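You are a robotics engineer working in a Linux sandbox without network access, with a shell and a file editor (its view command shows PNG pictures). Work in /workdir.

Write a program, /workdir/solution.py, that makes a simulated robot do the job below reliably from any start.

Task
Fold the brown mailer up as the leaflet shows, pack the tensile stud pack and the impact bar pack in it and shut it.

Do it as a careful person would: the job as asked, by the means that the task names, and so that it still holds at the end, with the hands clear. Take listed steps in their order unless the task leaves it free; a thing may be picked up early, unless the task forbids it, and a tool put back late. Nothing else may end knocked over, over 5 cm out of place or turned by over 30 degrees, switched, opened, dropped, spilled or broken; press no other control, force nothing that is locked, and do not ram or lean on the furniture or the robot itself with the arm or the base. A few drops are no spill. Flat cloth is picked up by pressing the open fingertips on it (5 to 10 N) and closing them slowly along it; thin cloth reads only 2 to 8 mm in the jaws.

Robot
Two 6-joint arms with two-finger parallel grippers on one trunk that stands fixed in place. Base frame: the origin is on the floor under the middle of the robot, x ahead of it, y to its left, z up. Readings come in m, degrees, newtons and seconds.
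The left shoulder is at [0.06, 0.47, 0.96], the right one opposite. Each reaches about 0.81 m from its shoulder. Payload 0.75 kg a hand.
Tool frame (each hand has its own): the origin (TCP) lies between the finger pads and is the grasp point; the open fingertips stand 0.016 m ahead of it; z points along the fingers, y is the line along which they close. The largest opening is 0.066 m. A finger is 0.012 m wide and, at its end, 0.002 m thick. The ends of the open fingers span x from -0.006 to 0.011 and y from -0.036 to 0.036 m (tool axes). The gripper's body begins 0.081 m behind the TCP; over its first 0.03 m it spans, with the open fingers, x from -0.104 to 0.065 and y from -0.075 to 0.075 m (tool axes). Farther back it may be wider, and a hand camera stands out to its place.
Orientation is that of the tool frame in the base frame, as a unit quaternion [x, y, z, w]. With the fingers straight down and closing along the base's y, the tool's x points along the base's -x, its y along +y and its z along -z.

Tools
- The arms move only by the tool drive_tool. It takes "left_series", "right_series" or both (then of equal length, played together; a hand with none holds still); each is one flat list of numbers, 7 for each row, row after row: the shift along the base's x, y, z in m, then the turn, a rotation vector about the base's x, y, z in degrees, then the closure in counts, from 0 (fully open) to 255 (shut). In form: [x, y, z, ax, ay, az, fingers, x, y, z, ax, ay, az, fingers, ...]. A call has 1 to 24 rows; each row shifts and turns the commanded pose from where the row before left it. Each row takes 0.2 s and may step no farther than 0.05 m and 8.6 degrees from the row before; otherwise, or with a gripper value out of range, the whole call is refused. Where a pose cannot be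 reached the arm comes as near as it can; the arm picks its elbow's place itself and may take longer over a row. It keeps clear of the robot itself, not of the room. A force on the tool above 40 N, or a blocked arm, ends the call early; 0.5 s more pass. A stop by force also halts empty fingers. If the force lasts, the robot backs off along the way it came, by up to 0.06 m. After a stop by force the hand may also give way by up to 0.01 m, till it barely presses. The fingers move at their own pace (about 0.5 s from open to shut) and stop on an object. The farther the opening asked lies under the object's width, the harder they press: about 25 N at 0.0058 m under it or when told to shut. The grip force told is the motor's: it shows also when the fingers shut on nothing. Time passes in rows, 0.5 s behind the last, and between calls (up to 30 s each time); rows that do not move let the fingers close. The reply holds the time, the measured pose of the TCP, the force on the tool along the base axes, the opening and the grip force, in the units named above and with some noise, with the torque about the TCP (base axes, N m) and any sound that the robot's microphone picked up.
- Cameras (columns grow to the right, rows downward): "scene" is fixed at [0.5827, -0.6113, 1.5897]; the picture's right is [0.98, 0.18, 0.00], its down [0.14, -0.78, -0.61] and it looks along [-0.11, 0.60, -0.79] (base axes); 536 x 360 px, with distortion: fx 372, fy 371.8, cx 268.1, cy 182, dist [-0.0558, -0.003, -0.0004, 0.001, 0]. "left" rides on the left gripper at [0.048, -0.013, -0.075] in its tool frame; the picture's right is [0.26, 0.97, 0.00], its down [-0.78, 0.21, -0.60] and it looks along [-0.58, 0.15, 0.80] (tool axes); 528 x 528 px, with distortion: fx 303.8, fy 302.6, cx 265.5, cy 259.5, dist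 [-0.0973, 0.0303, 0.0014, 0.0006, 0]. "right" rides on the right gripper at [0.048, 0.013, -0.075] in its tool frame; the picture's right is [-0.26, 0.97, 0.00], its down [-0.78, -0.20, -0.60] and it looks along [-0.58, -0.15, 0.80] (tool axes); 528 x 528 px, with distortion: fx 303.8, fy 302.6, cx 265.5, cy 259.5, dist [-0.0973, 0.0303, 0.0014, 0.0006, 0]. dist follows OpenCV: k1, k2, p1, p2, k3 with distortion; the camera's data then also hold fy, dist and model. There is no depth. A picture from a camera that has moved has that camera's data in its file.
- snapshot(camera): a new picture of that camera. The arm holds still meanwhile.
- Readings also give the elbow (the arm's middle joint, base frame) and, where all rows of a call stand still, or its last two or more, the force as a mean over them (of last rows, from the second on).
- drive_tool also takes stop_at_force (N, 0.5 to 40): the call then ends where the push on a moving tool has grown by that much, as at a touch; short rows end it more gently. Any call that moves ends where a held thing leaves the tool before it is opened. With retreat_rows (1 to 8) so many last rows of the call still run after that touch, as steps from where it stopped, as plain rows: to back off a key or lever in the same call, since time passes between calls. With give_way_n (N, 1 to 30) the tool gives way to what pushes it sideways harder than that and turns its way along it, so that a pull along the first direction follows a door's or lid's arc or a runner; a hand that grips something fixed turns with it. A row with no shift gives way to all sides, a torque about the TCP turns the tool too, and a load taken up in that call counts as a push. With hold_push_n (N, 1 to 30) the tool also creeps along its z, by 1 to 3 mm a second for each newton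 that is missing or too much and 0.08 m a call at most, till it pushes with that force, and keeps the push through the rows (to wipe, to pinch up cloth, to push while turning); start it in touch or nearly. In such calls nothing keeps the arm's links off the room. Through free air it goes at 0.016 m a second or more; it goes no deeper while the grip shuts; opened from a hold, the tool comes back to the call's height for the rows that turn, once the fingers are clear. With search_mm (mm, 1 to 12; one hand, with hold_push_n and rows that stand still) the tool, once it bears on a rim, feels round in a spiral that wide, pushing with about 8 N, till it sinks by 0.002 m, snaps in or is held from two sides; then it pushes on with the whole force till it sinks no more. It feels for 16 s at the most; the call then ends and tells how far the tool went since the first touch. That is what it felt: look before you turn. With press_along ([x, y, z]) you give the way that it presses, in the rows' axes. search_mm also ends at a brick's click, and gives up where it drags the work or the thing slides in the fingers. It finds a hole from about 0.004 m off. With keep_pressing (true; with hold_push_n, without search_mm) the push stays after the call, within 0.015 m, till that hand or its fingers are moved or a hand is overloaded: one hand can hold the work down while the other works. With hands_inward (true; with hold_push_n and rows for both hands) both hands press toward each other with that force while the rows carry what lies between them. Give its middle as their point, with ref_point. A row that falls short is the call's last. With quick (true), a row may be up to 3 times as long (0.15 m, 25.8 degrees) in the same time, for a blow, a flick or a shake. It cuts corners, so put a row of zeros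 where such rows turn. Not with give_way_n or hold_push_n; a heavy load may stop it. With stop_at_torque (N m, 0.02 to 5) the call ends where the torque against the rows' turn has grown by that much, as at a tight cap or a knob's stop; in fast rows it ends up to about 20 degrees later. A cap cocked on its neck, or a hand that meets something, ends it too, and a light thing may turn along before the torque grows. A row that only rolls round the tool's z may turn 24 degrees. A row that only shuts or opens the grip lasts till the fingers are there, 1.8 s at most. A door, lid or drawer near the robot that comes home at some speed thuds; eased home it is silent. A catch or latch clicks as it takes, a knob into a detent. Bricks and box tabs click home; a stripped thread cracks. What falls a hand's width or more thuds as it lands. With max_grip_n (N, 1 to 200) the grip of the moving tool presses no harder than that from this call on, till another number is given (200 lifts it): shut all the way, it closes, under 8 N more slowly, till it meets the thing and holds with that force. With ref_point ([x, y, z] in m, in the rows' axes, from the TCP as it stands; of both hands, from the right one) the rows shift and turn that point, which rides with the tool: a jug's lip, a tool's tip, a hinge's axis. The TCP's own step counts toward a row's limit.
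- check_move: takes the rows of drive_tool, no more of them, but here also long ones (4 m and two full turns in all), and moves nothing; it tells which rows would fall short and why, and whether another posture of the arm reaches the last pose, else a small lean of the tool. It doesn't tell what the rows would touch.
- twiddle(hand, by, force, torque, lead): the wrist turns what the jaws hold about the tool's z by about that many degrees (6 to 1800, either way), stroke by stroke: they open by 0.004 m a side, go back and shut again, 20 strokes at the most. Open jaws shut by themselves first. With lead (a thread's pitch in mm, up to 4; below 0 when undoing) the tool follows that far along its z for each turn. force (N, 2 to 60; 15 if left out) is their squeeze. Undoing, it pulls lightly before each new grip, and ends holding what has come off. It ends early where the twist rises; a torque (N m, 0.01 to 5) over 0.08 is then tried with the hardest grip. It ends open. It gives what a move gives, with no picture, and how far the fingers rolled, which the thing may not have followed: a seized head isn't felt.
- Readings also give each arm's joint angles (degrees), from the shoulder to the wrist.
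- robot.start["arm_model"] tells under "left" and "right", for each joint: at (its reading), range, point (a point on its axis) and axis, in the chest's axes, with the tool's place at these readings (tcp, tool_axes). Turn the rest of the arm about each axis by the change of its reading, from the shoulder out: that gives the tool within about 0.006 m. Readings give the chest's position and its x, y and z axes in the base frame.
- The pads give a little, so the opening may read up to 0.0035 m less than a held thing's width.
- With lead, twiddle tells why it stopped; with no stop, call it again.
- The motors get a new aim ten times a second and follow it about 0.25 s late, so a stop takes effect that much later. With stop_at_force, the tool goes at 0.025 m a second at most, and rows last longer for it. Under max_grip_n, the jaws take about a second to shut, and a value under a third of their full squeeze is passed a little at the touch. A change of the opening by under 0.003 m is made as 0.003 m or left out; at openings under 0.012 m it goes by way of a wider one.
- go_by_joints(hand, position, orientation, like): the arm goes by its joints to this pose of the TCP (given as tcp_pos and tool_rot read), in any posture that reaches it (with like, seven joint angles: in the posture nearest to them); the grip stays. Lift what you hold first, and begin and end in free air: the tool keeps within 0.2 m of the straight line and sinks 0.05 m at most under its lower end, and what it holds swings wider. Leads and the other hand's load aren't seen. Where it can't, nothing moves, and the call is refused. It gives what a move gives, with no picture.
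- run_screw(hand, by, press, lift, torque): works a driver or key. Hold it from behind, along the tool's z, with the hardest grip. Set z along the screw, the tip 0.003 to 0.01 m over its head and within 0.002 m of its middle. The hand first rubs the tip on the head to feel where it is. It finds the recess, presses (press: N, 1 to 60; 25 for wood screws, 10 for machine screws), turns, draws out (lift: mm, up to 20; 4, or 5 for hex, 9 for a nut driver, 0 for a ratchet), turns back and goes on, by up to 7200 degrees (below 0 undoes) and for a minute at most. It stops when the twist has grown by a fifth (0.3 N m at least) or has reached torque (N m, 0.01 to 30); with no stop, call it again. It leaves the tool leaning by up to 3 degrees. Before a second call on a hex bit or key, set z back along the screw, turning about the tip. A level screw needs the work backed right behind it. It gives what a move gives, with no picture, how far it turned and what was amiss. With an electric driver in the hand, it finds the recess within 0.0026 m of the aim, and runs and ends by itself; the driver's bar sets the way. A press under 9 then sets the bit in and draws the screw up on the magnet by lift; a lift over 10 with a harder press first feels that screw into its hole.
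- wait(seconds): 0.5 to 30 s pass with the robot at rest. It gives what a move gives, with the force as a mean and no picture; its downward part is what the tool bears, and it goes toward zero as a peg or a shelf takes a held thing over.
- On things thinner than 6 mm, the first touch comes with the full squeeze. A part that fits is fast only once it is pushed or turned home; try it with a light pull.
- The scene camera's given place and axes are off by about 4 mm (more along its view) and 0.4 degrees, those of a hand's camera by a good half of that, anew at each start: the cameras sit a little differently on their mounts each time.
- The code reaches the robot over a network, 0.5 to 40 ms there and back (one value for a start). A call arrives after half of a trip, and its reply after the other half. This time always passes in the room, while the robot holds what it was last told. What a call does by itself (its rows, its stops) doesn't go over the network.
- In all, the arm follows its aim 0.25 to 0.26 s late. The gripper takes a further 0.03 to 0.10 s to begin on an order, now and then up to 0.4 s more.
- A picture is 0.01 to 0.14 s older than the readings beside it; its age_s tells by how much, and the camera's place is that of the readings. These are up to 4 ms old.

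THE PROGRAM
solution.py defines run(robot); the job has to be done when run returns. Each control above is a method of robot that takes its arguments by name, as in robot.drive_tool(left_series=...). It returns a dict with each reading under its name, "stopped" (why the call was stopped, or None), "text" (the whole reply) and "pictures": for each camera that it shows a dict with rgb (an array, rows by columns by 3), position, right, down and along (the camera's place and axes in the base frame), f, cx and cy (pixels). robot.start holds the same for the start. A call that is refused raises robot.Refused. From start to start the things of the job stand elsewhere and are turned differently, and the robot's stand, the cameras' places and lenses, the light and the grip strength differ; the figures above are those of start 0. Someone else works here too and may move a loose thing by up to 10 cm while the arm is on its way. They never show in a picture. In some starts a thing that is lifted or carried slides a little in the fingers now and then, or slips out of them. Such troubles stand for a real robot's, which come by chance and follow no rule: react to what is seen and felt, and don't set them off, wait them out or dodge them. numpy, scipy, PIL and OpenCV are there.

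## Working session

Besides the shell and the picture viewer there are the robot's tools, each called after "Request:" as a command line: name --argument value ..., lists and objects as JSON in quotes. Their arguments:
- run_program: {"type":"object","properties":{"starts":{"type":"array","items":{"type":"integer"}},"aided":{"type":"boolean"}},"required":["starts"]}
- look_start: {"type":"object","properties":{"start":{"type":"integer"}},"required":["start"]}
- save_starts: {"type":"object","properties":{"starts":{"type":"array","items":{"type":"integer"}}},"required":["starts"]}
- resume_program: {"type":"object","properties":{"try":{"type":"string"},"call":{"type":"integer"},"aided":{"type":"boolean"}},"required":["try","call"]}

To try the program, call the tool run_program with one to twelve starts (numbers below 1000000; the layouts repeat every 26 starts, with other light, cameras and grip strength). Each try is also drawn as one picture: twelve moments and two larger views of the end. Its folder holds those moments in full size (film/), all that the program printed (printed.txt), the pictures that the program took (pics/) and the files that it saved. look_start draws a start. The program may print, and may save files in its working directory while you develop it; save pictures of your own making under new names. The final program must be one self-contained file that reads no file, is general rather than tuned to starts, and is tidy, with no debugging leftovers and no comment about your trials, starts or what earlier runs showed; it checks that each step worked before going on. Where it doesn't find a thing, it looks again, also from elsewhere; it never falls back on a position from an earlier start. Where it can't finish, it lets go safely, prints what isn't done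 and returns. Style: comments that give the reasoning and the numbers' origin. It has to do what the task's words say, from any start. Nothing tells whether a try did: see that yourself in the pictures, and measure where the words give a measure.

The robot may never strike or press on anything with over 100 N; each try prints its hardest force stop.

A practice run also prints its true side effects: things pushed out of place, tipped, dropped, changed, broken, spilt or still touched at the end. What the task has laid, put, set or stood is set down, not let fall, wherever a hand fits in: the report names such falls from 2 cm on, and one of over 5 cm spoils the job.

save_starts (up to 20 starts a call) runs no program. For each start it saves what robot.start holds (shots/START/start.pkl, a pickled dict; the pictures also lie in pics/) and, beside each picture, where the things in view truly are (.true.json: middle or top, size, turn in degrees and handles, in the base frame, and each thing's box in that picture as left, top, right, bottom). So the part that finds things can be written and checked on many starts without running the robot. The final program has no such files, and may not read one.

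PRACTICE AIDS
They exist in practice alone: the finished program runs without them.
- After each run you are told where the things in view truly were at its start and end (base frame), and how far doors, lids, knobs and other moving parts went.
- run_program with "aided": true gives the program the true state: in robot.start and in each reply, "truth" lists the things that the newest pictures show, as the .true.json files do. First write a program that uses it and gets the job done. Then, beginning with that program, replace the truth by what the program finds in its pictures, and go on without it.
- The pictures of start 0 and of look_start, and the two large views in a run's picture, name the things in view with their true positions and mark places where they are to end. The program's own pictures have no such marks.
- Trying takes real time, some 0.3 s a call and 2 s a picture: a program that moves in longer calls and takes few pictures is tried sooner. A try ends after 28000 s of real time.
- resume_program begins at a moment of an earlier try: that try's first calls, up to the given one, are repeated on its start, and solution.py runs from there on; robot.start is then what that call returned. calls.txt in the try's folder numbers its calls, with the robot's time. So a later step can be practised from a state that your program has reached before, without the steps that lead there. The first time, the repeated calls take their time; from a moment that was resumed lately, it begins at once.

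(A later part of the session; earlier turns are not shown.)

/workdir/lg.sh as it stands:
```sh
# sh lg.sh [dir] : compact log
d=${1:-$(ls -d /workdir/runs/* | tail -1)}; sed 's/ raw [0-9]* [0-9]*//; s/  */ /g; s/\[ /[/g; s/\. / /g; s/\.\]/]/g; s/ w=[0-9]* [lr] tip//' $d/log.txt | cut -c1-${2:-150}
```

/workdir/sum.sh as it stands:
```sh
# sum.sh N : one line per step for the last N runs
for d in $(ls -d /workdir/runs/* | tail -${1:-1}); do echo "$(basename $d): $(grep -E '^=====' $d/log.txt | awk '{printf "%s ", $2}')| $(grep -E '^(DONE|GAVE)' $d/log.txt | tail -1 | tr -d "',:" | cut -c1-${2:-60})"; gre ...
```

```bash
cd /workdir; sh sum.sh 10 100
```

```text
092_start26: ready ready loosen loosen back front front earsR earsR earsL sideR sideR sideR sideR | GAVE UP sideR {front 88 back 73 outerR 52 topR 38 lid -20 innerR 69}
    FAILED position shift glance need
    FAILED <lambda> raise_front press glance need
    FAILED position move_box glance need
    FAILED position move_box glance need
    FAILED position move_box glance need
    FAILED position move_box glance need
    STOPPED main job step need
092_start29: ready ready loosen loosen loosen loosen | GAVE UP loosen {back 0 front 0 lid 0}
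    FAILED <lambda> loosen_front until need
    STOP 260 stopped in row 5 (right hand): the force on the tool passed its limit at 40 N (the readings are from after the stop); the commanded pose is n
    FAILED <lambda> loosen_front until pry pry to go go drive
    STOP 290 stopped in row 5 (right hand): the force on the tool passed its limit at 40 N (the readings are from after the stop); the commanded pose is n
    FAILED <lambda> loosen_front until pry pry to go go drive
    STOP 321 stopped in row 3 (left hand): the force on the tool passed its limit at 40 N (the readings are from after the stop); the commanded pose is no
    FAILED <lambda> loosen_front until pry pry go go drive
    STOPPED main job step need
092_start31: ready ready ready loosen back front earsR earsL sideR sideR sideR sideR | GAVE UP sideR {lid -16 back 79 innerR 67 topR 45 outerR 30 front 84}
    FAILED <lambda> fetch carry need
    FAILED <lambda> fetch carry need
    STOP 576 stopped in row 4 (left hand): the held thing left the tool; the commanded pose is now the measured one
    STOP 626 stopped in row 14 (right hand): the force on the tool passed its limit at 40 N (the readings are from after the stop); the commanded pose is 
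    FAILED <lambda> roll_side follow go go drive
    STOPPED main job step need
092_start33: ready ready loosen loosen loosen loosen | GAVE UP loosen {back 0 front 0 lid 0}
    FAILED <lambda> loosen_front until need
    FAILED <lambda> loosen_front press glance need
    FAILED <lambda> loosen_front press glance need
    STOP 247 stopped in row 3 (left hand): the force on the tool passed its limit at 40 N (the readings are from after the stop); the commanded pose is no
    FAILED <lambda> loosen_front until pry pry go go drive
    STOPPED main job step need
092_start38: ready ready loosen back front earsR earsL sideR sideR sideR sideR | GAVE UP sideR {innerR 70 back 76 topR 36 front 85 outerR 52 lid -14}
    FAILED position move_box glance need
    FAILED position move_box glance need
    FAILED position move_box glance need
    STOPPED main job step need
092_start39: ready ready loosen loosen back front earsR earsL earsL earsL earsL | GAVE UP earsL {front 74 back 70 fearL -7 bearL -12 lid -17}
    STOP 185 stopped in row 3 (left hand): the force on the tool passed its limit at 40 N (the readings are from after the stop); the commanded pose is no
    FAILED <lambda> loosen_front until pry pry go go drive
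    FAILED <lambda> fold_ears hold plan plan
    FAILED <lambda> fold_ears hold plan plan
    FAILED <lambda> fold_ears hold plan plan
    FAILED <lambda> fold_ears hold plan plan
    STOPPED main job step need
092_start42: ready ready loosen loosen loosen back front earsR earsR earsR earsR earsL sideR sideR sideR sideR | GAVE UP sideR {innerR 69 topR 38 lid -28 outerR 52 back 78 front 85}
    FAILED <lambda> loosen_front until need
    FAILED <lambda> loosen_front until need
    STOP 410 stopped in row 1 (right hand): the held thing left the tool; the commanded pose is now the measured one
    FAILED position move_box glance need
    FAILED position move_box glance need
    FAILED position move_box glance need
    STOPPED main job step need
092_start45: ready ready loosen loosen loosen loosen back front earsR earsL sideR sideR sideR sideR | GAVE UP sideR {front 86 back 81 outerR 52 topR 37 lid -21 innerR 69}
    FAILED <lambda> loosen_front until need
    FAILED <lambda> loosen_front until need
    STOP 296 stopped in row 3 (left hand): the force on the tool passed its limit at 40 N (the readings are from after the stop); the commanded pose is no
    FAILED <lambda> loosen_front until pry pry go go drive
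    FAILED position move_box glance need
    FAILED position move_box glance need
    FAILED position move_box glance need
    STOPPED main job step need
092_start48: ready ready loosen loosen loosen loosen | GAVE UP loosen {back 0 lid 0 front 0}
    FAILED <lambda> loosen_front press glance need
    FAILED <lambda> loosen_front press glance need
    FAILED <lambda> loosen_front press glance need
    FAILED <lambda> loosen_front press glance need
    STOPPED main job step need
092_start50: ready ready loosen loosen loosen loosen | GAVE UP loosen {back 0 front 0 lid 0}
    FAILED position shift glance need
    FAILED position shift glance need
    FAILED position shift glance need
    FAILED position shift glance need
    STOPPED main job step need
```

```bash
cd /workdir; sh lg.sh runs/092_start38 190 | awk '/===== sideR 0/,/===== sideR 2/' | cut -c1-230; echo; grep -E '^cal' runs/092*/log.txt
```

```text
===== sideR 0
plan pry right 0 {}
plan lift right 1 {}
plan hold left 0 {}
410 glance 0.87 401 461 [-0.9 -0.2] 0.1
413 hold [0.8 0.2 3.8] err [0.8 0.2 1.7] P [-1.5 -0.8 -17.8] box [-3 0 -0] -85.0 0
417 landed [231.4 -1.3 -0.6] err [0.7 -1.3 1.8] P [-0.7 0.9 -5.9] box [-3 0 -0] -85.0 0 outerR=0.6 topR=-0.0 innerR=-0.0 front=73.4 back=65.8
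418 push [220.9 -1.2 -0.6] err [0.7 -1.2 0 ] P [-9.5 0.4 -2.1] box [-3 0 -0] -85.0 0 outerR=0.6 topR=-0.1 innerR=-0.1 front=73.4 back=65.8
419 eased [220.8 -1 0.5] err [-0.1 0.1 0.2] P [-7.9 -1.4 4.2] box [-3 0 -0] -85.0 0 outerR=1.0 topR=-0.1 innerR=-0.1 front=73.4 back=65.8
420 pry [192.3 -1.3 51.3] err [-4.6 -0.3 1.9] P [-2.4 -1.5 -1.5] box [-3 0 -0] -85.0 0 outerR=2.1 topR=15.6 innerR=43.2 front=73.4 back=65.8
427 look 0.89 372 err [1.8 -0.5] -0.7 {'innerR': (18, -1)}
plan lift right 1 {}
431 lift [78.7 -1.2 96.1] err [-0.6 -1.2 1.9] P [-0.5 -0.4 -3.2] box [-2 0 -0] -85.0 0 outerR=87.4 topR=9.8 innerR=30.4 front=73.4 back=65.8
437 look 0.90 387 err [1.7 -1.6] -0.3 {'outerR': (41, 0), 'innerR': (18, 1)}
plan brace left 0 {}
444 braced [210.1 -83.3 163.5] err [0.1 -2.2 1.6] P [-1.6 1.8 -1.7] box [-3 2 -0] -86.0 0 outerR=40.7? topR=3.1 innerR=18.5 front=92.2 back=85.2
plan roll right 4 {}
448 top [70.3 -0.6 66.9] err [-2.3 -0.6 2.3] P [-2.2 2.3 -11.6] box [-3 2 -0] -86.0 0 outerR=90.4 topR=48.4 innerR=40.3 front=92.2 back=85.2?
449 down [63.9 3 16.2] err [-2.1 3 6.2] P [3.8 -3.3 -1 ] box [-3 2 -0] -86.0 0 outerR=90.4 topR=64.9 innerR=86.6 front=91.5 back=84.2
452 half [88.4 0.4 15 ] err [-3.6 0.4 4 ] P [3.6 -2.3 -0.6] box [-3 -2 -0] -84.0 0 outerR=89.3 topR=61.0 innerR=106.1 front=84.4 back=82.8
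453 shut [89.3 0 14.8] err [-5.7 0 3.8] P [4.7 -2.9 1.1] box [-8 -3 1] -85.0 0 outerR=90.2 topR=64.4 innerR=115.4 front=84.4 back=82.8
455 out [88.1 -1.6 86 ] err [-2.3 -1.3 1.1] P [5.7 -4.1 4.6] box [10 -14 49] -84.0 25 outerR=87.1 topR=50.2 innerR=93.1 front=84.8 back=82.6
462 press [97.3 -1.2 50.9] err [3.3 -1.2 -9.6] P [0.5 -0.9 -5.6] box [1 -14 30] -85.0 27 outerR=90.3 topR=62.4 innerR=117.3 front=86.4 back=82.7
 off aim right 11.7 1.6
lost 0.13
469 look 0.12 72 err [-94.1 -40.5] 32.6 {'front': (85, -14), 'back': (83, -20), 'lid': (-15, 4), 'fearL': (92, 5), 'bearR': (84, 4), 'outerR': (52, -15), 'topR': (36, 52), 'innerR': (70, 18)
RESCUE ['front', 'back', 'outerR', 'topR', 'innerR'] True
MARK sideR call 469 t 887
===== sideR 1
position sides [(365, 55, -86)]
move left 1 {} [365 55] -86
476 glance 0.19 60 310 [2.1 -3 ] 0.5
FAILED line 1116, in position line 656, in move_box line 823, in glance line 662, in need
lost 0.13
486 look 0.16 103 err [-58.5 12.2] -33.5 {'back': (76, 6), 'fearL': (92, 5), 'bearR': (84, 4)}
RESCUE [] True
MARK sideR call 486 t 912
===== sideR 2

runs/092_start26/log.txt:cal [1.  2.1 2.1] [343.5 116.8 742. ] -65.8 [-4.5  1.8  0.6]
runs/092_start29/log.txt:cal [1.1 1.6 1.9] [342.7 185.2 740.8] -46.3 [-3.3  3.2 -0.6]
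runs/092_start31/log.txt:cal [1.  2.  2.1] [301.1 164.2 742. ] -46.4 [-2.9  0.2  0.6]
runs/092_start33/log.txt:cal [0.8 2.1 3.5] [293.2 139.4 740.9] -22.8 [-4.8  1.4 -0.5]
runs/092_start38/log.txt:cal [0.9 1.4 1.9] [276.3  60.8 742.2] -38.1 [ 0.3 -1.2  0.8]
runs/092_start39/log.txt:cal [1.2 2.  2.2] [285.4  97.2 742.1] -67.7 [2.4 2.2 0.7]
runs/092_start42/log.txt:cal [0.9 1.4 1.5] [271.1 146.5 741.5] -34.0 [1.1 0.5 0.1]
runs/092_start45/log.txt:cal [0.9 1.8 2.5] [301.4  63.  742.3] -42.6 [2.4 1.  0.9]
runs/092_start48/log.txt:cal [1.1 1.4 1.5] [348.5  43.3 741.3] -29.6 [-6.5 -1.7 -0.1]
runs/092_start50/log.txt:cal [1.4 2.3 2.5] [307.6 229.1 741.9] -28.4 [ 6.6 -1.9  0.5]
```

```bash
cd /workdir; sh lg.sh runs/086_start25 190 | awk '/===== sideR 0/,/===== ten/' | cut -c1-230 | head -60; ls runs/092_start38/ runs/092_start38/film; ls runs/092_start38/pics | tail -40 | tr '\n' ' '
```

```text
===== sideR 0
plan pry right 0 {}
plan lift right 1 {}
plan hold left 0 {}
 off aim left 6.3 1.2
484 glance 0.92 417 454 [-0.4 0.3] 0.0
487 hold [1 0.6 2.2] err [1 0.6 0.1] P [0.5 0.3 -18.5] box [-1 0 -0] -86.0 0
493 landed [233.4 -3.6 -7.3] err [2.7 -3.6 -4.9] P [0.2 -0.3 2.4] box [-1 0 -0] -86.0 0 outerR=0.1 topR=0.1 innerR=-0.0 front=73.6 back=71.7
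494 push [220.9 -2.7 -7.6] err [0.7 -2.7 -0.4] P [-10.7 2.4 -4.5] box [-1 0 -0] -86.0 0 outerR=1.3 topR=-1.5 innerR=-2.6 front=73.6 back=71.7
495 eased [220.9 -3.1 -6.9] err [0 -0.4 -0.1] P [-9 -0.1 2.6] box [-1 0 -0] -86.0 0 outerR=2.0 topR=-1.8 innerR=-3.0 front=73.6 back=71.7
496 pry [190.6 -6.1 43.2] err [-6.5 -3 0.8] P [-1.7 -1.1 -0.1] box [-1 0 -0] -86.0 0 outerR=9.1 topR=13.3 innerR=36.2 front=73.6 back=71.7
503 look 0.92 405 err [1.1 0.2] 0.6 {'innerR': (15, 2)}
plan lift right 1 {}
506 lift [79.4 -0.8 94.8] err [-0.9 -0.8 0 ] P [1.1 -1.5 0 ] box [-1 -0 -0] -86.0 0 outerR=89.1 topR=8.4 innerR=25.8 front=73.6 back=71.7
512 look 0.94 402 err [1.4 0.5] 0.6 {'outerR': (42, 0), 'innerR': (16, 16)}
plan brace left 0 {}
521 braced [220.3 -38.1 178.6] err [0.9 -1.7 1.5] P [-0.7 0.3 -1.1] box [-1 -1 -0] -86.0 0 outerR=41.5? topR=2.2 innerR=16.0 front=90.3 back=89.0
plan roll right 4 {}
524 top [72.3 0.2 67.7] err [-0.5 0.2 2 ] P [-2.1 1.5 -8.4] box [-1 -1 -0] -86.0 0 outerR=90.4 topR=46.3 innerR=36.0 front=90.4 back=89.0?
525 down [63.8 -0.3 12.1] err [-2.2 -0.3 2.1] P [2.4 -1.4 -1.6] box [-1 -1 -0] -86.0 0 outerR=88.8 topR=98.2 innerR=53.9 front=90.5 back=89.0
528 half [89.3 1.2 14.1] err [-2.7 1.2 3.1] P [2.1 -1.5 -1.3] box [1 1 1] -85.0 0 outerR=88.9 topR=90.8 innerR=72.4 front=89.9 back=85.4
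529 shut [93.7 1.8 14.2] err [-1.3 1.8 3.2] P [1.2 -1.1 -1.4] box [-2 2 1] -85.0 0 outerR=89.8 topR=74.6 innerR=105.7 front=88.5 back=85.1
531 out [93 3.2 85.4] err [-0.2 0.9 1.2] P [1.7 -1.6 0.8] box [-1 1 -0] -85.0 0 outerR=89.6 topR=78.4 innerR=100.8 front=88.5 back=84.7?
 ODD 535 ['heard: click, click']
536 press [94.7 -0 60.9] err [0.7 -0 0.4] P [0.1 -0.3 -11 ] box [-1 1 -0] -85.0 0 outerR=90.0 topR=80.4 innerR=98.8 front=88.4 back=84.7?
543 look 0.88 449 err [0.8 0.8] 0.1 {'front': (88, 0), 'back': (88, -1), 'lid': (-21, 1), 'topR': (80, 9), 'innerR': (99, -9)}
DONE sideR {'fearL': 93, 'front': 88, 'bearL': 91, 'fearR': 90, 'back': 88, 'outerR': 90, 'topR': 80, 'bearR': 90, 'lid': -21, 'innerR': 99}
MARK sideL call 543 t 1135
===== sideL 0
plan pry left 0 {}
plan lift left 2 {}
plan roll left 41 {'wrist': 3, 'body': 9}
plan hold right 22 {'hands': 6, 'body': 1}
547 glance 0.90 284 317 [0.1 -0.1] 0.1
550 hold [25.2 1.8 1.1] err [0.2 1.8 -1.3] P [1.1 -1.3 -16.3] box [-1 -1 -0] -85.0 0
554 landed [-231.9 -0.3 -1.5] err [-1.2 -0.3 0.9] P [1.2 0.6 -6.3] box [-1 -1 -0] -85.0 0 outerL=0.2 topL=0.0 innerL=-0.0 front=88.4 back=87.9
555 push [-221.6 -0.3 -1.3] err [-1.4 -0.3 0.2] P [10.4 0.4 -4.1] box [-1 -1 -0] -85.0 0 outerL=0.2 topL=-0.0 innerL=-0.1 front=88.4 back=87.9
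556 eased [-221.8 -0.1 -1.1] err [-0.2 0.2 -0.6] P [9.4 -0.2 1.8] box [-1 -1 -0] -85.0 0 outerL=0.2 topL=-0.0 innerL=-0.1 front=88.4 back=87.9
557 pry [-194.4 -0.1 50.4] err [3.6 0.1 1.7] P [3.2 -0.6 -3 ] box [-1 -1 -0] -85.0 0 outerL=-0.0 topL=15.4 innerL=44.5 front=88.4 back=87.9
564 look 0.86 273 err [0.6 0.6] 0.3 {'innerL': (17, -3)}
plan lift left 2 {}
568 lift [-78.8 0.7 95.5] err [1.3 0.7 0.9] P [-4.5 -3.2 7.2] box [0 -1 -0] -85.0 0 outerL=87.1 topL=9.6 innerL=31.6 front=88.5 back=87.9
574 look 0.92 314 err [-0.2 0.2] -0.1 {'outerL': (41, 0), 'topL': (3, -2), 'innerL': (19, 3)}
plan roll left 59 {'wrist': 3, 'hands': 6, 'body': 9}
577 top [-72.3 0 63.7] err [0.4 0 -1.1] P [-1.5 -0.9 -2.5] box [0 -0 -0] -85.0 0 outerL=90.5 topL=53.3 innerL=41.1 front=88.5 back=87.9
578 down [-63.7 1.8 12 ] err [2.3 1.8 2 ] P [-3.5 -2.5 -5.5] box [0 -0 -0] -85.0 0 outerL=88.8 topL=98.2 innerL=52.3 front=88.5 back=87.9
581 half [-89.4 2.5 13.5] err [2.6 2.5 2.5] P [-3 -2.2 -4.1] box [-1 1 1] -85.0 0 outerL=88.9 topL=86.5 innerL=78.6 front=88.5 back=88.0
582 shut [-92.4 3 14.4] err [2.6 3 3.4] P [-3.7 -3.2 -2.7] box [3 2 1] -85.0 0 outerL=89.9 topL=72.9 innerL=107.2 front=88.1 back=87.8
584 out [-94.1 4.2 84.9] err [0.5 1.1 0.4] P [-0.9 -0.6 -2.8] box [2 2 -0] -85.0 0 outerL=89.6 topL=77.7 innerL=101.5 front=88.1 back=87.8
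 ODD 588 ['heard: click, click']
589 press [-92.8 1.8 62.2] err [1.2 1.8 1.8] P [-1.4 -1.4 -11.6] box [2 2 -0] -85.0 0 outerL=90.4 topL=80.9 innerL=98.3 front=89.2 back=89.1
596 look 0.81 412 err [0 0.1] -0.1 {'front': (89, 0), 'back': (89, -1), 'lid': (-21, 2), 'topL': (81, 9), 'innerL': (98, -8)}
DONE sideL {'fearL': 90, 'front': 89, 'outerL': 90, 'topL': 81, 'innerL': 98, 'bearL': 90, 'fearR': 90, 'back': 89, 'outerR': 90, 'topR': 80, 'bearR': 90, 'lid': -21, 'innerR': 99}
MARK tensile call 596 t 1233
===== tensile 0
runs/092_start38/:
cal.pkl
calls.txt
film
film.png
held_101.pkl
held_108.pkl
held_113.pkl
log.txt
look_144.pkl
look_159.pkl
look_166.pkl
look_198.pkl
look_220.pkl
look_249.pkl
look_267.pkl
look_298.pkl
look_317.pkl
look_340.pkl
look_358.pkl
look_385.pkl
look_403.pkl
look_427.pkl
look_437.pkl
look_469.pkl
look_486.pkl
look_501.pkl
look_517.pkl
look_83.pkl
pack_121.pkl
pack_73.pkl
pack_77.pkl
pack_87.pkl
pack_90.pkl
pack_94.pkl
pack_97.pkl
pics
printed.txt
solution.py
state_121.pkl
state_166.pkl
state_249.pkl
state_298.pkl
state_358.pkl
state_403.pkl
state_469.pkl
state_486.pkl
state_501.pkl
state_83.pkl
state_90.pkl

runs/092_start38/film:
00_0s.png
01_72s.png
02_130s.png
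03_225s.png
04_307s.png
05_450s.png
06_546s.png
07_662s.png
08_768s.png
09_899s.png
10_934s.png
11_956s.png
473_right.json 473_right.png 474_scene.json 474_scene.png 505_left.json 505_left.png 506_right.json 506_right.png 507_scene.json 507_scene.png 513_left.json 513_left.png 514_scene.json 514_scene.png 522_left.json 522_left.png 523_right.json 523_right.png 524_scene.json 524_scene.png 528_left.json 528_left.png 529_scene.json 529_scene.png 537_left.json 537_left.png 538_right.json 538_right.png 539_scene.json 539_scene.png 544_left.json 544_left.png 545_scene.json 545_scene.png 553_left.json 553_left.png 554_right.json 554_right.png 555_scene.json 555_scene.png 
```

```bash
cd /workdir; for s in 26 31 42 45; do echo "--- $s"; sh lg.sh runs/092_start$s 190 | awk '/===== sideR 0/,/===== sideR 1/' | grep -E ' (braced|top|down|half|shut|out|press) |look' | tail -9| sed 's/ raw.*box/ box/' | cut -c1-200; done
```

```text
--- 26
503 look 0.90 340 err [-1.9 -3.6] 0.7 {'fearR': (90, -2), 'outerR': (42, 0), 'innerR': (13, 2), 'wingR': (0, 2)}
509 braced [217.1 -35.7 177.4] err [1.2 -0.8 2.6] P [-1.6 1.1 -1.1] box [-1 2 -0] -86.0 0 outerR=42.2? topR=3.2 innerR=13.2 front=92.2 back=89.1
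512 top [73.5 -0.6 66.6] err [0.6 -0.6 0.6] P [-2.1 1.3 -7.3] box [-1 2 -0] -86.0 0 outerR=90.4 topR=55.9 innerR=29.0 front=92.2 back=89.1
513 down [63.4 -2.2 11 ] err [-2.6 -2.2 1 ] P [1.6 -0.4 -0.1] box [-1 2 -0] -86.0 0 outerR=90.0 topR=68.0 innerR=85.3 front=91.5 back=88.1
516 half [92.3 0.2 11.9] err [0.3 0.2 0.9] P [-0.4 0.3 -1.5] box [4 4 -0] -86.0 0 outerR=89.0 topR=66.9 innerR=99.7 front=87.5 back=83.4
517 shut [94.3 0 11.9] err [-0.7 0 0.9] P [-1 1 -2.4] box [0 4 1] -86.0 0 outerR=90.0 topR=69.1 innerR=110.9 front=87.5 back=83.2
519 out [94.9 -0.6 81.2] err [0.1 -0.7 -1.3] P [0.8 -0.6 2 ] box [20 -3 48] -85.0 21 outerR=87.6 topR=52.6 innerR=95.1 front=89.0 back=82.9
526 press [95.1 -4 51.3] err [1.1 -4 -9.2] P [0.3 0.3 -6.3] box [3 -5 33] -87.0 19 outerR=90.2 topR=64.7 innerR=115.1 front=89.4 back=82.9
533 look 0.15 81 err [29.3 162.3] -28.4 {'front': (88, -10), 'back': (83, -20), 'lid': (-21, 2), 'fearL': (75, 17), 'bearR': (84, 5), 'outerR': (52, 5), 'topR': (38, 62), 'innerR': (70, 22),
--- 31
528 look 0.91 441 err [0 -3] -0.0 {'outerR': (42, -1), 'innerR': (4, 6)}
536 braced [212.1 -88.9 162.9] err [-0.9 -2.5 0.2] P [2.6 -0.8 1.5] box [-0 3 -0] -85.0 0 outerR=41.8? topR=14.2 innerR=3.5 front=92.2 back=84.2
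540 top [72.8 -0.8 69.9] err [-0.5 -0.8 2.2] P [-0.7 0.2 -4.5] box [-0 3 -0] -85.0 0 outerR=90.6 topR=59.7 innerR=12.8 front=92.2 back=84.2
541 down [64 -0.8 12.7] err [-2 -0.8 2.7] P [2 -1 -3] box [-0 3 -0] -85.0 0 outerR=90.2 topR=66.4 innerR=86.3 front=91.5 back=83.0
544 half [91.1 0.4 13.1] err [-0.9 0.4 2.1] P [0.6 -0.1 -3.5] box [1 4 -0] -85.0 0 outerR=89.2 topR=67.1 innerR=102.5 front=85.7 back=83.0
545 shut [94.7 0.8 13.2] err [-0.3 0.8 2.2] P [0.9 -0.7 -2.2] box [0 5 1] -85.0 0 outerR=90.0 topR=69.1 innerR=110.9 front=85.6 back=83.1
547 out [95.7 0.5 82 ] err [0.8 -0.1 -1.8] P [4 -3.4 2.8] box [19 -4 45] -84.0 21 outerR=87.3 topR=54.7 innerR=91.0 front=85.2 back=82.8
554 press [96.5 -3.9 51.2] err [2.5 -3.9 -9.2] P [0.6 -0.3 -4.8] box [3 -6 29] -85.0 19 outerR=90.0 topR=69.9 innerR=110.1 front=86.0 back=83.2
561 look 0.17 113 err [4.6 53.2] -28.3 {'front': (83, -9), 'back': (83, -16), 'lid': (-15, 6), 'fearL': (81, 13), 'fearR': (90, 6), 'bearR': (87, 3), 'outerR': (51, 25), 'topR': (39, 44), 'i
--- 42
742 look 0.94 355 err [0.4 1.9] -0.2 {'fearR': (89, -3), 'outerR': (42, -1), 'innerR': (4, 3)}
751 braced [230.1 43 181.9] err [-0.2 2.9 0.4] P [-0.6 -0.2 -0.5] box [-0 -2 -0] -93.0 0 outerR=42.3? topR=15.1 innerR=4.3 front=92.2 back=88.7
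755 top [72.8 0.5 69.5] err [-0.7 0.5 1.1] P [2.8 -1.6 0.7] box [-0 -2 -0] -93.0 0 outerR=90.4 topR=58.3 innerR=13.5 front=92.2 back=88.7
756 down [64.3 -0.2 12.7] err [-1.7 -0.2 2.7] P [1.6 -0.5 -2.2] box [-0 -2 -0] -93.0 0 outerR=90.1 topR=67.7 innerR=86.4 front=91.5 back=88.2
759 half [92.4 0.6 11.9] err [0.4 0.6 0.9] P [0.9 -0.6 0.9] box [2 -1 1] -93.0 0 outerR=89.2 topR=68.8 innerR=100.8 front=91.1 back=84.0
760 shut [95.8 0.7 12 ] err [0.8 0.7 1 ] P [0.7 -0.4 -0.9] box [0 0 1] -94.0 0 outerR=90.0 topR=69.2 innerR=110.8 front=90.8 back=83.6
762 out [95.7 1.7 81.1] err [0.9 0.5 -2.5] P [0.4 -0.4 1.9] box [20 -7 46] -93.0 20 outerR=87.3 topR=54.5 innerR=91.9 front=85.5 back=83.1
769 press [97.3 -3.1 48.9] err [3.3 -3.1 -11.6] P [0.4 -0.1 -4.9] box [3 -11 28] -94.0 18 outerR=90.0 topR=68.1 innerR=111.9 front=86.0 back=83.2
776 look 0.20 118 err [-2.6 -44 ] -7.9 {'front': (85, -12), 'back': (78, -5), 'fearL': (87, 5), 'fearR': (89, -3), 'bearR': (88, 4), 'outerR': (52, 12), 'topR': (38, 57), 'innerR': (69, 26)}
--- 45
697 look 0.86 337 err [-2.3 1.1] -0.0 {'back': (70, -2), 'lid': (-20, 3), 'outerR': (43, 0), 'innerR': (15, 1)}
704 braced [225.1 -33.6 178.5] err [2.1 0.3 1.9] P [-3 1.2 -3.4] box [2 -2 -0] -86.0 0 outerR=43.1? topR=2.8 innerR=14.9 front=92.2 back=89.7
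708 top [72.4 -0.5 64.2] err [-0.4 -0.5 -1.4] P [-1.5 1.1 -5.4] box [2 -1 -0] -86.0 0 outerR=90.4 topR=60.5 innerR=33.2 front=92.2 back=89.7?
709 down [65 1.5 12.8] err [-1 1.5 2.8] P [0.3 -0.5 -1.7] box [2 -1 -0] -86.0 0 outerR=90.3 topR=65.5 innerR=87.1 front=91.5 back=89.6
712 half [90.7 1.2 12.5] err [-1.3 1.2 1.5] P [-0 -0.1 0.3] box [1 -1 -0] -86.0 0 outerR=89.2 topR=65.5 innerR=104.0 front=85.4 back=84.0
713 shut [94 1.1 12.6] err [-1 1.1 1.6] P [-0.8 0.6 -1.9] box [0 -2 1] -86.0 0 outerR=90.1 topR=67.4 innerR=112.5 front=85.4 back=83.9
715 out [95.2 1.8 82.1] err [0.5 0.5 -0.8] P [-0.9 0.5 0.5] box [19 -14 52] -82.0 28 outerR=87.4 topR=51.8 innerR=96.6 front=87.1 back=83.6
722 press [95.5 -6.1 48.3] err [1.5 -6.1 -12.2] P [0.6 0.3 -3.4] box [2 -18 34] -86.0 31 outerR=90.2 topR=65.5 innerR=114.4 front=88.4 back=83.6
729 look 0.17 123 err [14.3 83.8] 4.5 {'front': (86, -15), 'back': (84, -16), 'lid': (-22, 5), 'fearL': (82, 12), 'topL': (1, -3), 'innerL': (1, -2), 'bearR': (86, 3), 'outerR': (52, 20), 't
```

```bash
cd /workdir; for s in 26 38 45 31; do echo "--- $s"; sh lg.sh runs/092_start$s 250 | grep -E '^DONE (back|front|ears)|[bf]ear[LR][0-9] |held 1' | sed 's/ err.*P / P /; s/ box.*-[0-9]*\.0 0//' | cut -c1-130; done
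```

```text
--- 26
 held 1.00 62 49 [-0 0.2 -0.1] [0.3 -0.2 -0.1] ('true', array([3.3, -2.6, 0.9]), 8)
278 held 143.0 [-35.1 23 28.3] P [1.7 -4.6 -11.4] back=143.8 lid=-41.8 bearL=-21.2
DONE back {'front': 21, 'back': 81, 'lid': -18}
341 held 140.4 [49.8 -29.1 26.2] P [2.9 -0.2 -2.8] front=146.4 fearR=-28.5
DONE front {'front': 87, 'back': 81, 'lid': -19}
399 bearR0 [72.4 30.7 33.7] P [1.4 -1.2 0.7] bearR=124.6 back=71.8
400 bearR1 [61.2 40.1 33 ] P [-2.2 2.3 -2.9] bearR=142.3 back=68.5
401 bearR2 [59.9 43.8 28.1] P [1.9 -1.1 0.6] bearR=149.0 back=67.7
412 fearR0 [73.4 -27 29.9] P [0.1 -1 1 ] fearR=122.6 front=81.2
413 fearR1 [63.2 -35.9 29.4] P [2.5 -2.8 0.5] fearR=139.8 front=78.7
414 fearR2 [61.7 -39.7 26.2] P [-0.9 -0.9 -0.9] fearR=145.8 front=78.6
DONE earsR {'front': 79, 'back': 68, 'fearR': 90, 'bearR': 90, 'lid': -19}
437 bearL0 [-72.2 40.1 37.8] P [2.7 1.4 -1.5] bearL=129.7 back=68.4
438 bearL1 [-60.6 48.5 33.9] P [-0.1 -0.1 1 ] bearL=149.0 back=66.0
439 bearL2 [-58.1 51.8 33.1] P [-1.5 -1.1 2.8] bearL=154.4 back=66.0
451 fearL0 [-73.2 -30 34.9] P [1.5 0.2 0.5] fearL=137.0 front=91.7
452 fearL1 [-60.5 -37.8 33.3] P [1.2 -0.1 -1.1] fearL=150.2 front=85.5
453 fearL2 [-57.4 -40.2 32.7] P [0.2 -0.8 -0.8] fearL=153.6 front=84.0
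DONE earsL {'front': 80, 'back': 66, 'fearL': 93, 'bearL': 93, 'lid': -19}
--- 38
240 held 138.7 [-33.8 25.7 30.7] P [1.4 -6.6 -12.2] back=141.5 lid=-36.6 bearL=-16.1
DONE back {'back': 80, 'front': 11, 'lid': -12}
288 held 139.4 [50 -27.1 28.8] P [2 1.3 -2.3] front=141.7 fearR=-17.0
DONE front {'back': 78, 'front': 84, 'lid': -13}
331 bearR0 [71.9 29.8 33.4] P [-1.2 1.2 -0.4] bearR=125.3 back=71.5
332 bearR1 [63.3 41.4 32 ] P [-2.4 2 -2.4] bearR=141.6 back=68.3
333 bearR2 [59.4 43 29.5] P [-0.9 1.2 -1.6] bearR=146.7 back=68.3
346 fearR0 [73.7 -28.9 31.9] P [2.6 -3 0.1] fearR=126.1 front=77.5
347 fearR1 [64 -39.8 28 ] P [0.6 -1.4 0.6] fearR=146.0 front=75.5
348 fearR2 [61 -40 28.9] P [-0.8 -0.9 -1.3] fearR=148.2 front=75.4
DONE earsR {'fearR': 91, 'back': 68, 'front': 75, 'lid': -13, 'bearR': 89}
375 bearL0 [-73.2 37.8 39 ] P [1.3 0.5 -1.3] bearL=126.7 back=68.7
376 bearL1 [-62.2 45.5 33.7] P [1.2 1.1 0.5] bearL=144.6 back=66.5
377 bearL2 [-58.8 50.1 34.3] P [1 1.1 1 ] bearL=150.7 back=65.9
390 fearL0 [-73.9 -33.8 33.6] P [0.5 -0.9 -1.5] fearL=128.7 front=75.9
391 fearL1 [-63 -44 30.1] P [-1.2 -1.6 -1.2] fearL=149.5 front=74.0
392 fearL2 [-61.6 -48.4 28.4] P [-0.2 -0.7 -0.3] fearL=156.4 front=73.4
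DONE earsL {'back': 66, 'bearL': 92, 'front': 73, 'fearL': 96, 'lid': -13}
--- 45
461 held 143.3 [-34.5 20.3 29.9] P [2.6 -5.4 -11.3] back=146.7 lid=-43.0 bearL=-27.9
DONE back {'front': 9, 'back': 83, 'lid': -18}
537 held 141.2 [50.7 -24.8 28.8] P [0.2 4.7 -8 ] front=143.1 fearR=-20.5
DONE front {'front': 85, 'back': 82, 'lid': -20}
585 bearR0 [73.5 30.8 32.5] P [-1.3 0.6 -1.6] bearR=125.1 back=73.9
586 bearR1 [60.8 39 29.3] P [-0.7 0.9 -1.9] bearR=143.5 back=71.5
587 bearR2 [59 40.9 28 ] P [-2.1 2.4 -4.3] bearR=147.3 back=71.5
599 fearR0 [75.6 -26.2 31.3] P [2.3 -3.5 2 ] fearR=123.6 front=78.9
600 fearR1 [62.2 -38.2 31.7] P [-1.5 -0.7 -2 ] fearR=145.8 front=75.7
601 fearR2 [60.7 -40.4 29.1] P [-1.4 -0.6 -0 ] fearR=150.0 front=75.7
DONE earsR {'front': 76, 'back': 72, 'fearR': 92, 'bearR': 89, 'lid': -20}
630 bearL0 [-72.7 35.6 34.5] P [2 1.1 -2.7] bearL=129.0 back=72.0
631 bearL1 [-61.2 43.6 30.8] P [2.7 2.4 -5.3] bearL=147.2 back=70.0
632 bearL2 [-59 46.4 28.7] P [4.1 3.7 -4.2] bearL=152.6 back=70.0
645 fearL0 [-75 -30.6 35.4] P [0.5 -1.9 0.4] fearL=126.1 front=77.2
646 fearL1 [-63 -42.5 32 ] P [-2 -3.1 1.1] fearL=148.2 front=74.6
647 fearL2 [-62.4 -46 29.9] P [1.3 -2 0.3] fearL=153.1 front=74.4
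DONE earsL {'front': 74, 'back': 70, 'fearL': 95, 'bearL': 93, 'lid': -20}
--- 31
 held 1.00 72 66 [0.3 0 -2.1] [-0.6 0.3 -0.1] ('true', array([4 , -0.7, 1.1]), 0)
 held 1.00 64 48 [-0.3 -0.6 -1.6] [-0.5 0.3 -0.2] ('true', array([3.3, -0 , 1.9]), 0)
307 held 140.2 [-34.1 24.6 30 ] P [2.8 -6.4 -15.3] back=143.5 lid=-36.9 bearL=-21.3
DONE back {'lid': -12, 'back': 81, 'front': 11}
357 held 140.5 [48.6 -25.4 29.1] P [-2.4 6 -5.1] front=142.2 fearR=-18.2
DONE front {'lid': -12, 'back': 80, 'front': 84}
417 bearR0 [71.3 31.1 35.1] P [2.4 -1.4 -2.2] bearR=127.4 back=71.4
418 bearR1 [64.4 39.2 25.6] P [-1.1 1.3 -2.8] bearR=142.6 back=70.0
419 bearR2 [60.1 44.9 27.2] P [3.5 -2.1 -1.4] bearR=150.5 back=69.4
433 fearR0 [74.6 -29.8 30.4] P [0.6 -0.9 4.6] fearR=136.0 front=74.7
434 fearR1 [60.2 -37.7 33.2] P [-3.8 1.5 2.1] fearR=155.1 front=73.1
435 fearR2 [55.6 -38.1 33.9] P [-1.6 0.2 1.7] fearR=157.0 front=73.1
DONE earsR {'fearR': 97, 'lid': -13, 'back': 69, 'bearR': 91, 'front': 73}
463 bearL0 [-73.1 36.6 38.3] P [7 4.8 -5.9] bearL=126.7 back=70.0
464 bearL1 [-62.3 47.3 32.7] P [4.2 2.6 -3.7] bearL=147.3 back=66.9
465 bearL2 [-58.9 49.3 31.2] P [2.5 1.6 -2.1] bearL=152.6 back=66.9
477 fearL0 [-72.1 -33.7 37.2] P [-3 -2.7 2.5] fearL=128.6 front=75.9
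478 fearL1 [-63.6 -42.7 33.9] P [6.4 1.6 -6.2] fearL=146.6 front=74.0
479 fearL2 [-60.1 -44 31.5] P [3.6 0.6 -0.7] fearL=151.7 front=74.0
DONE earsL {'lid': -13, 'back': 67, 'bearL': 92, 'front': 74, 'fearL': 92}
```

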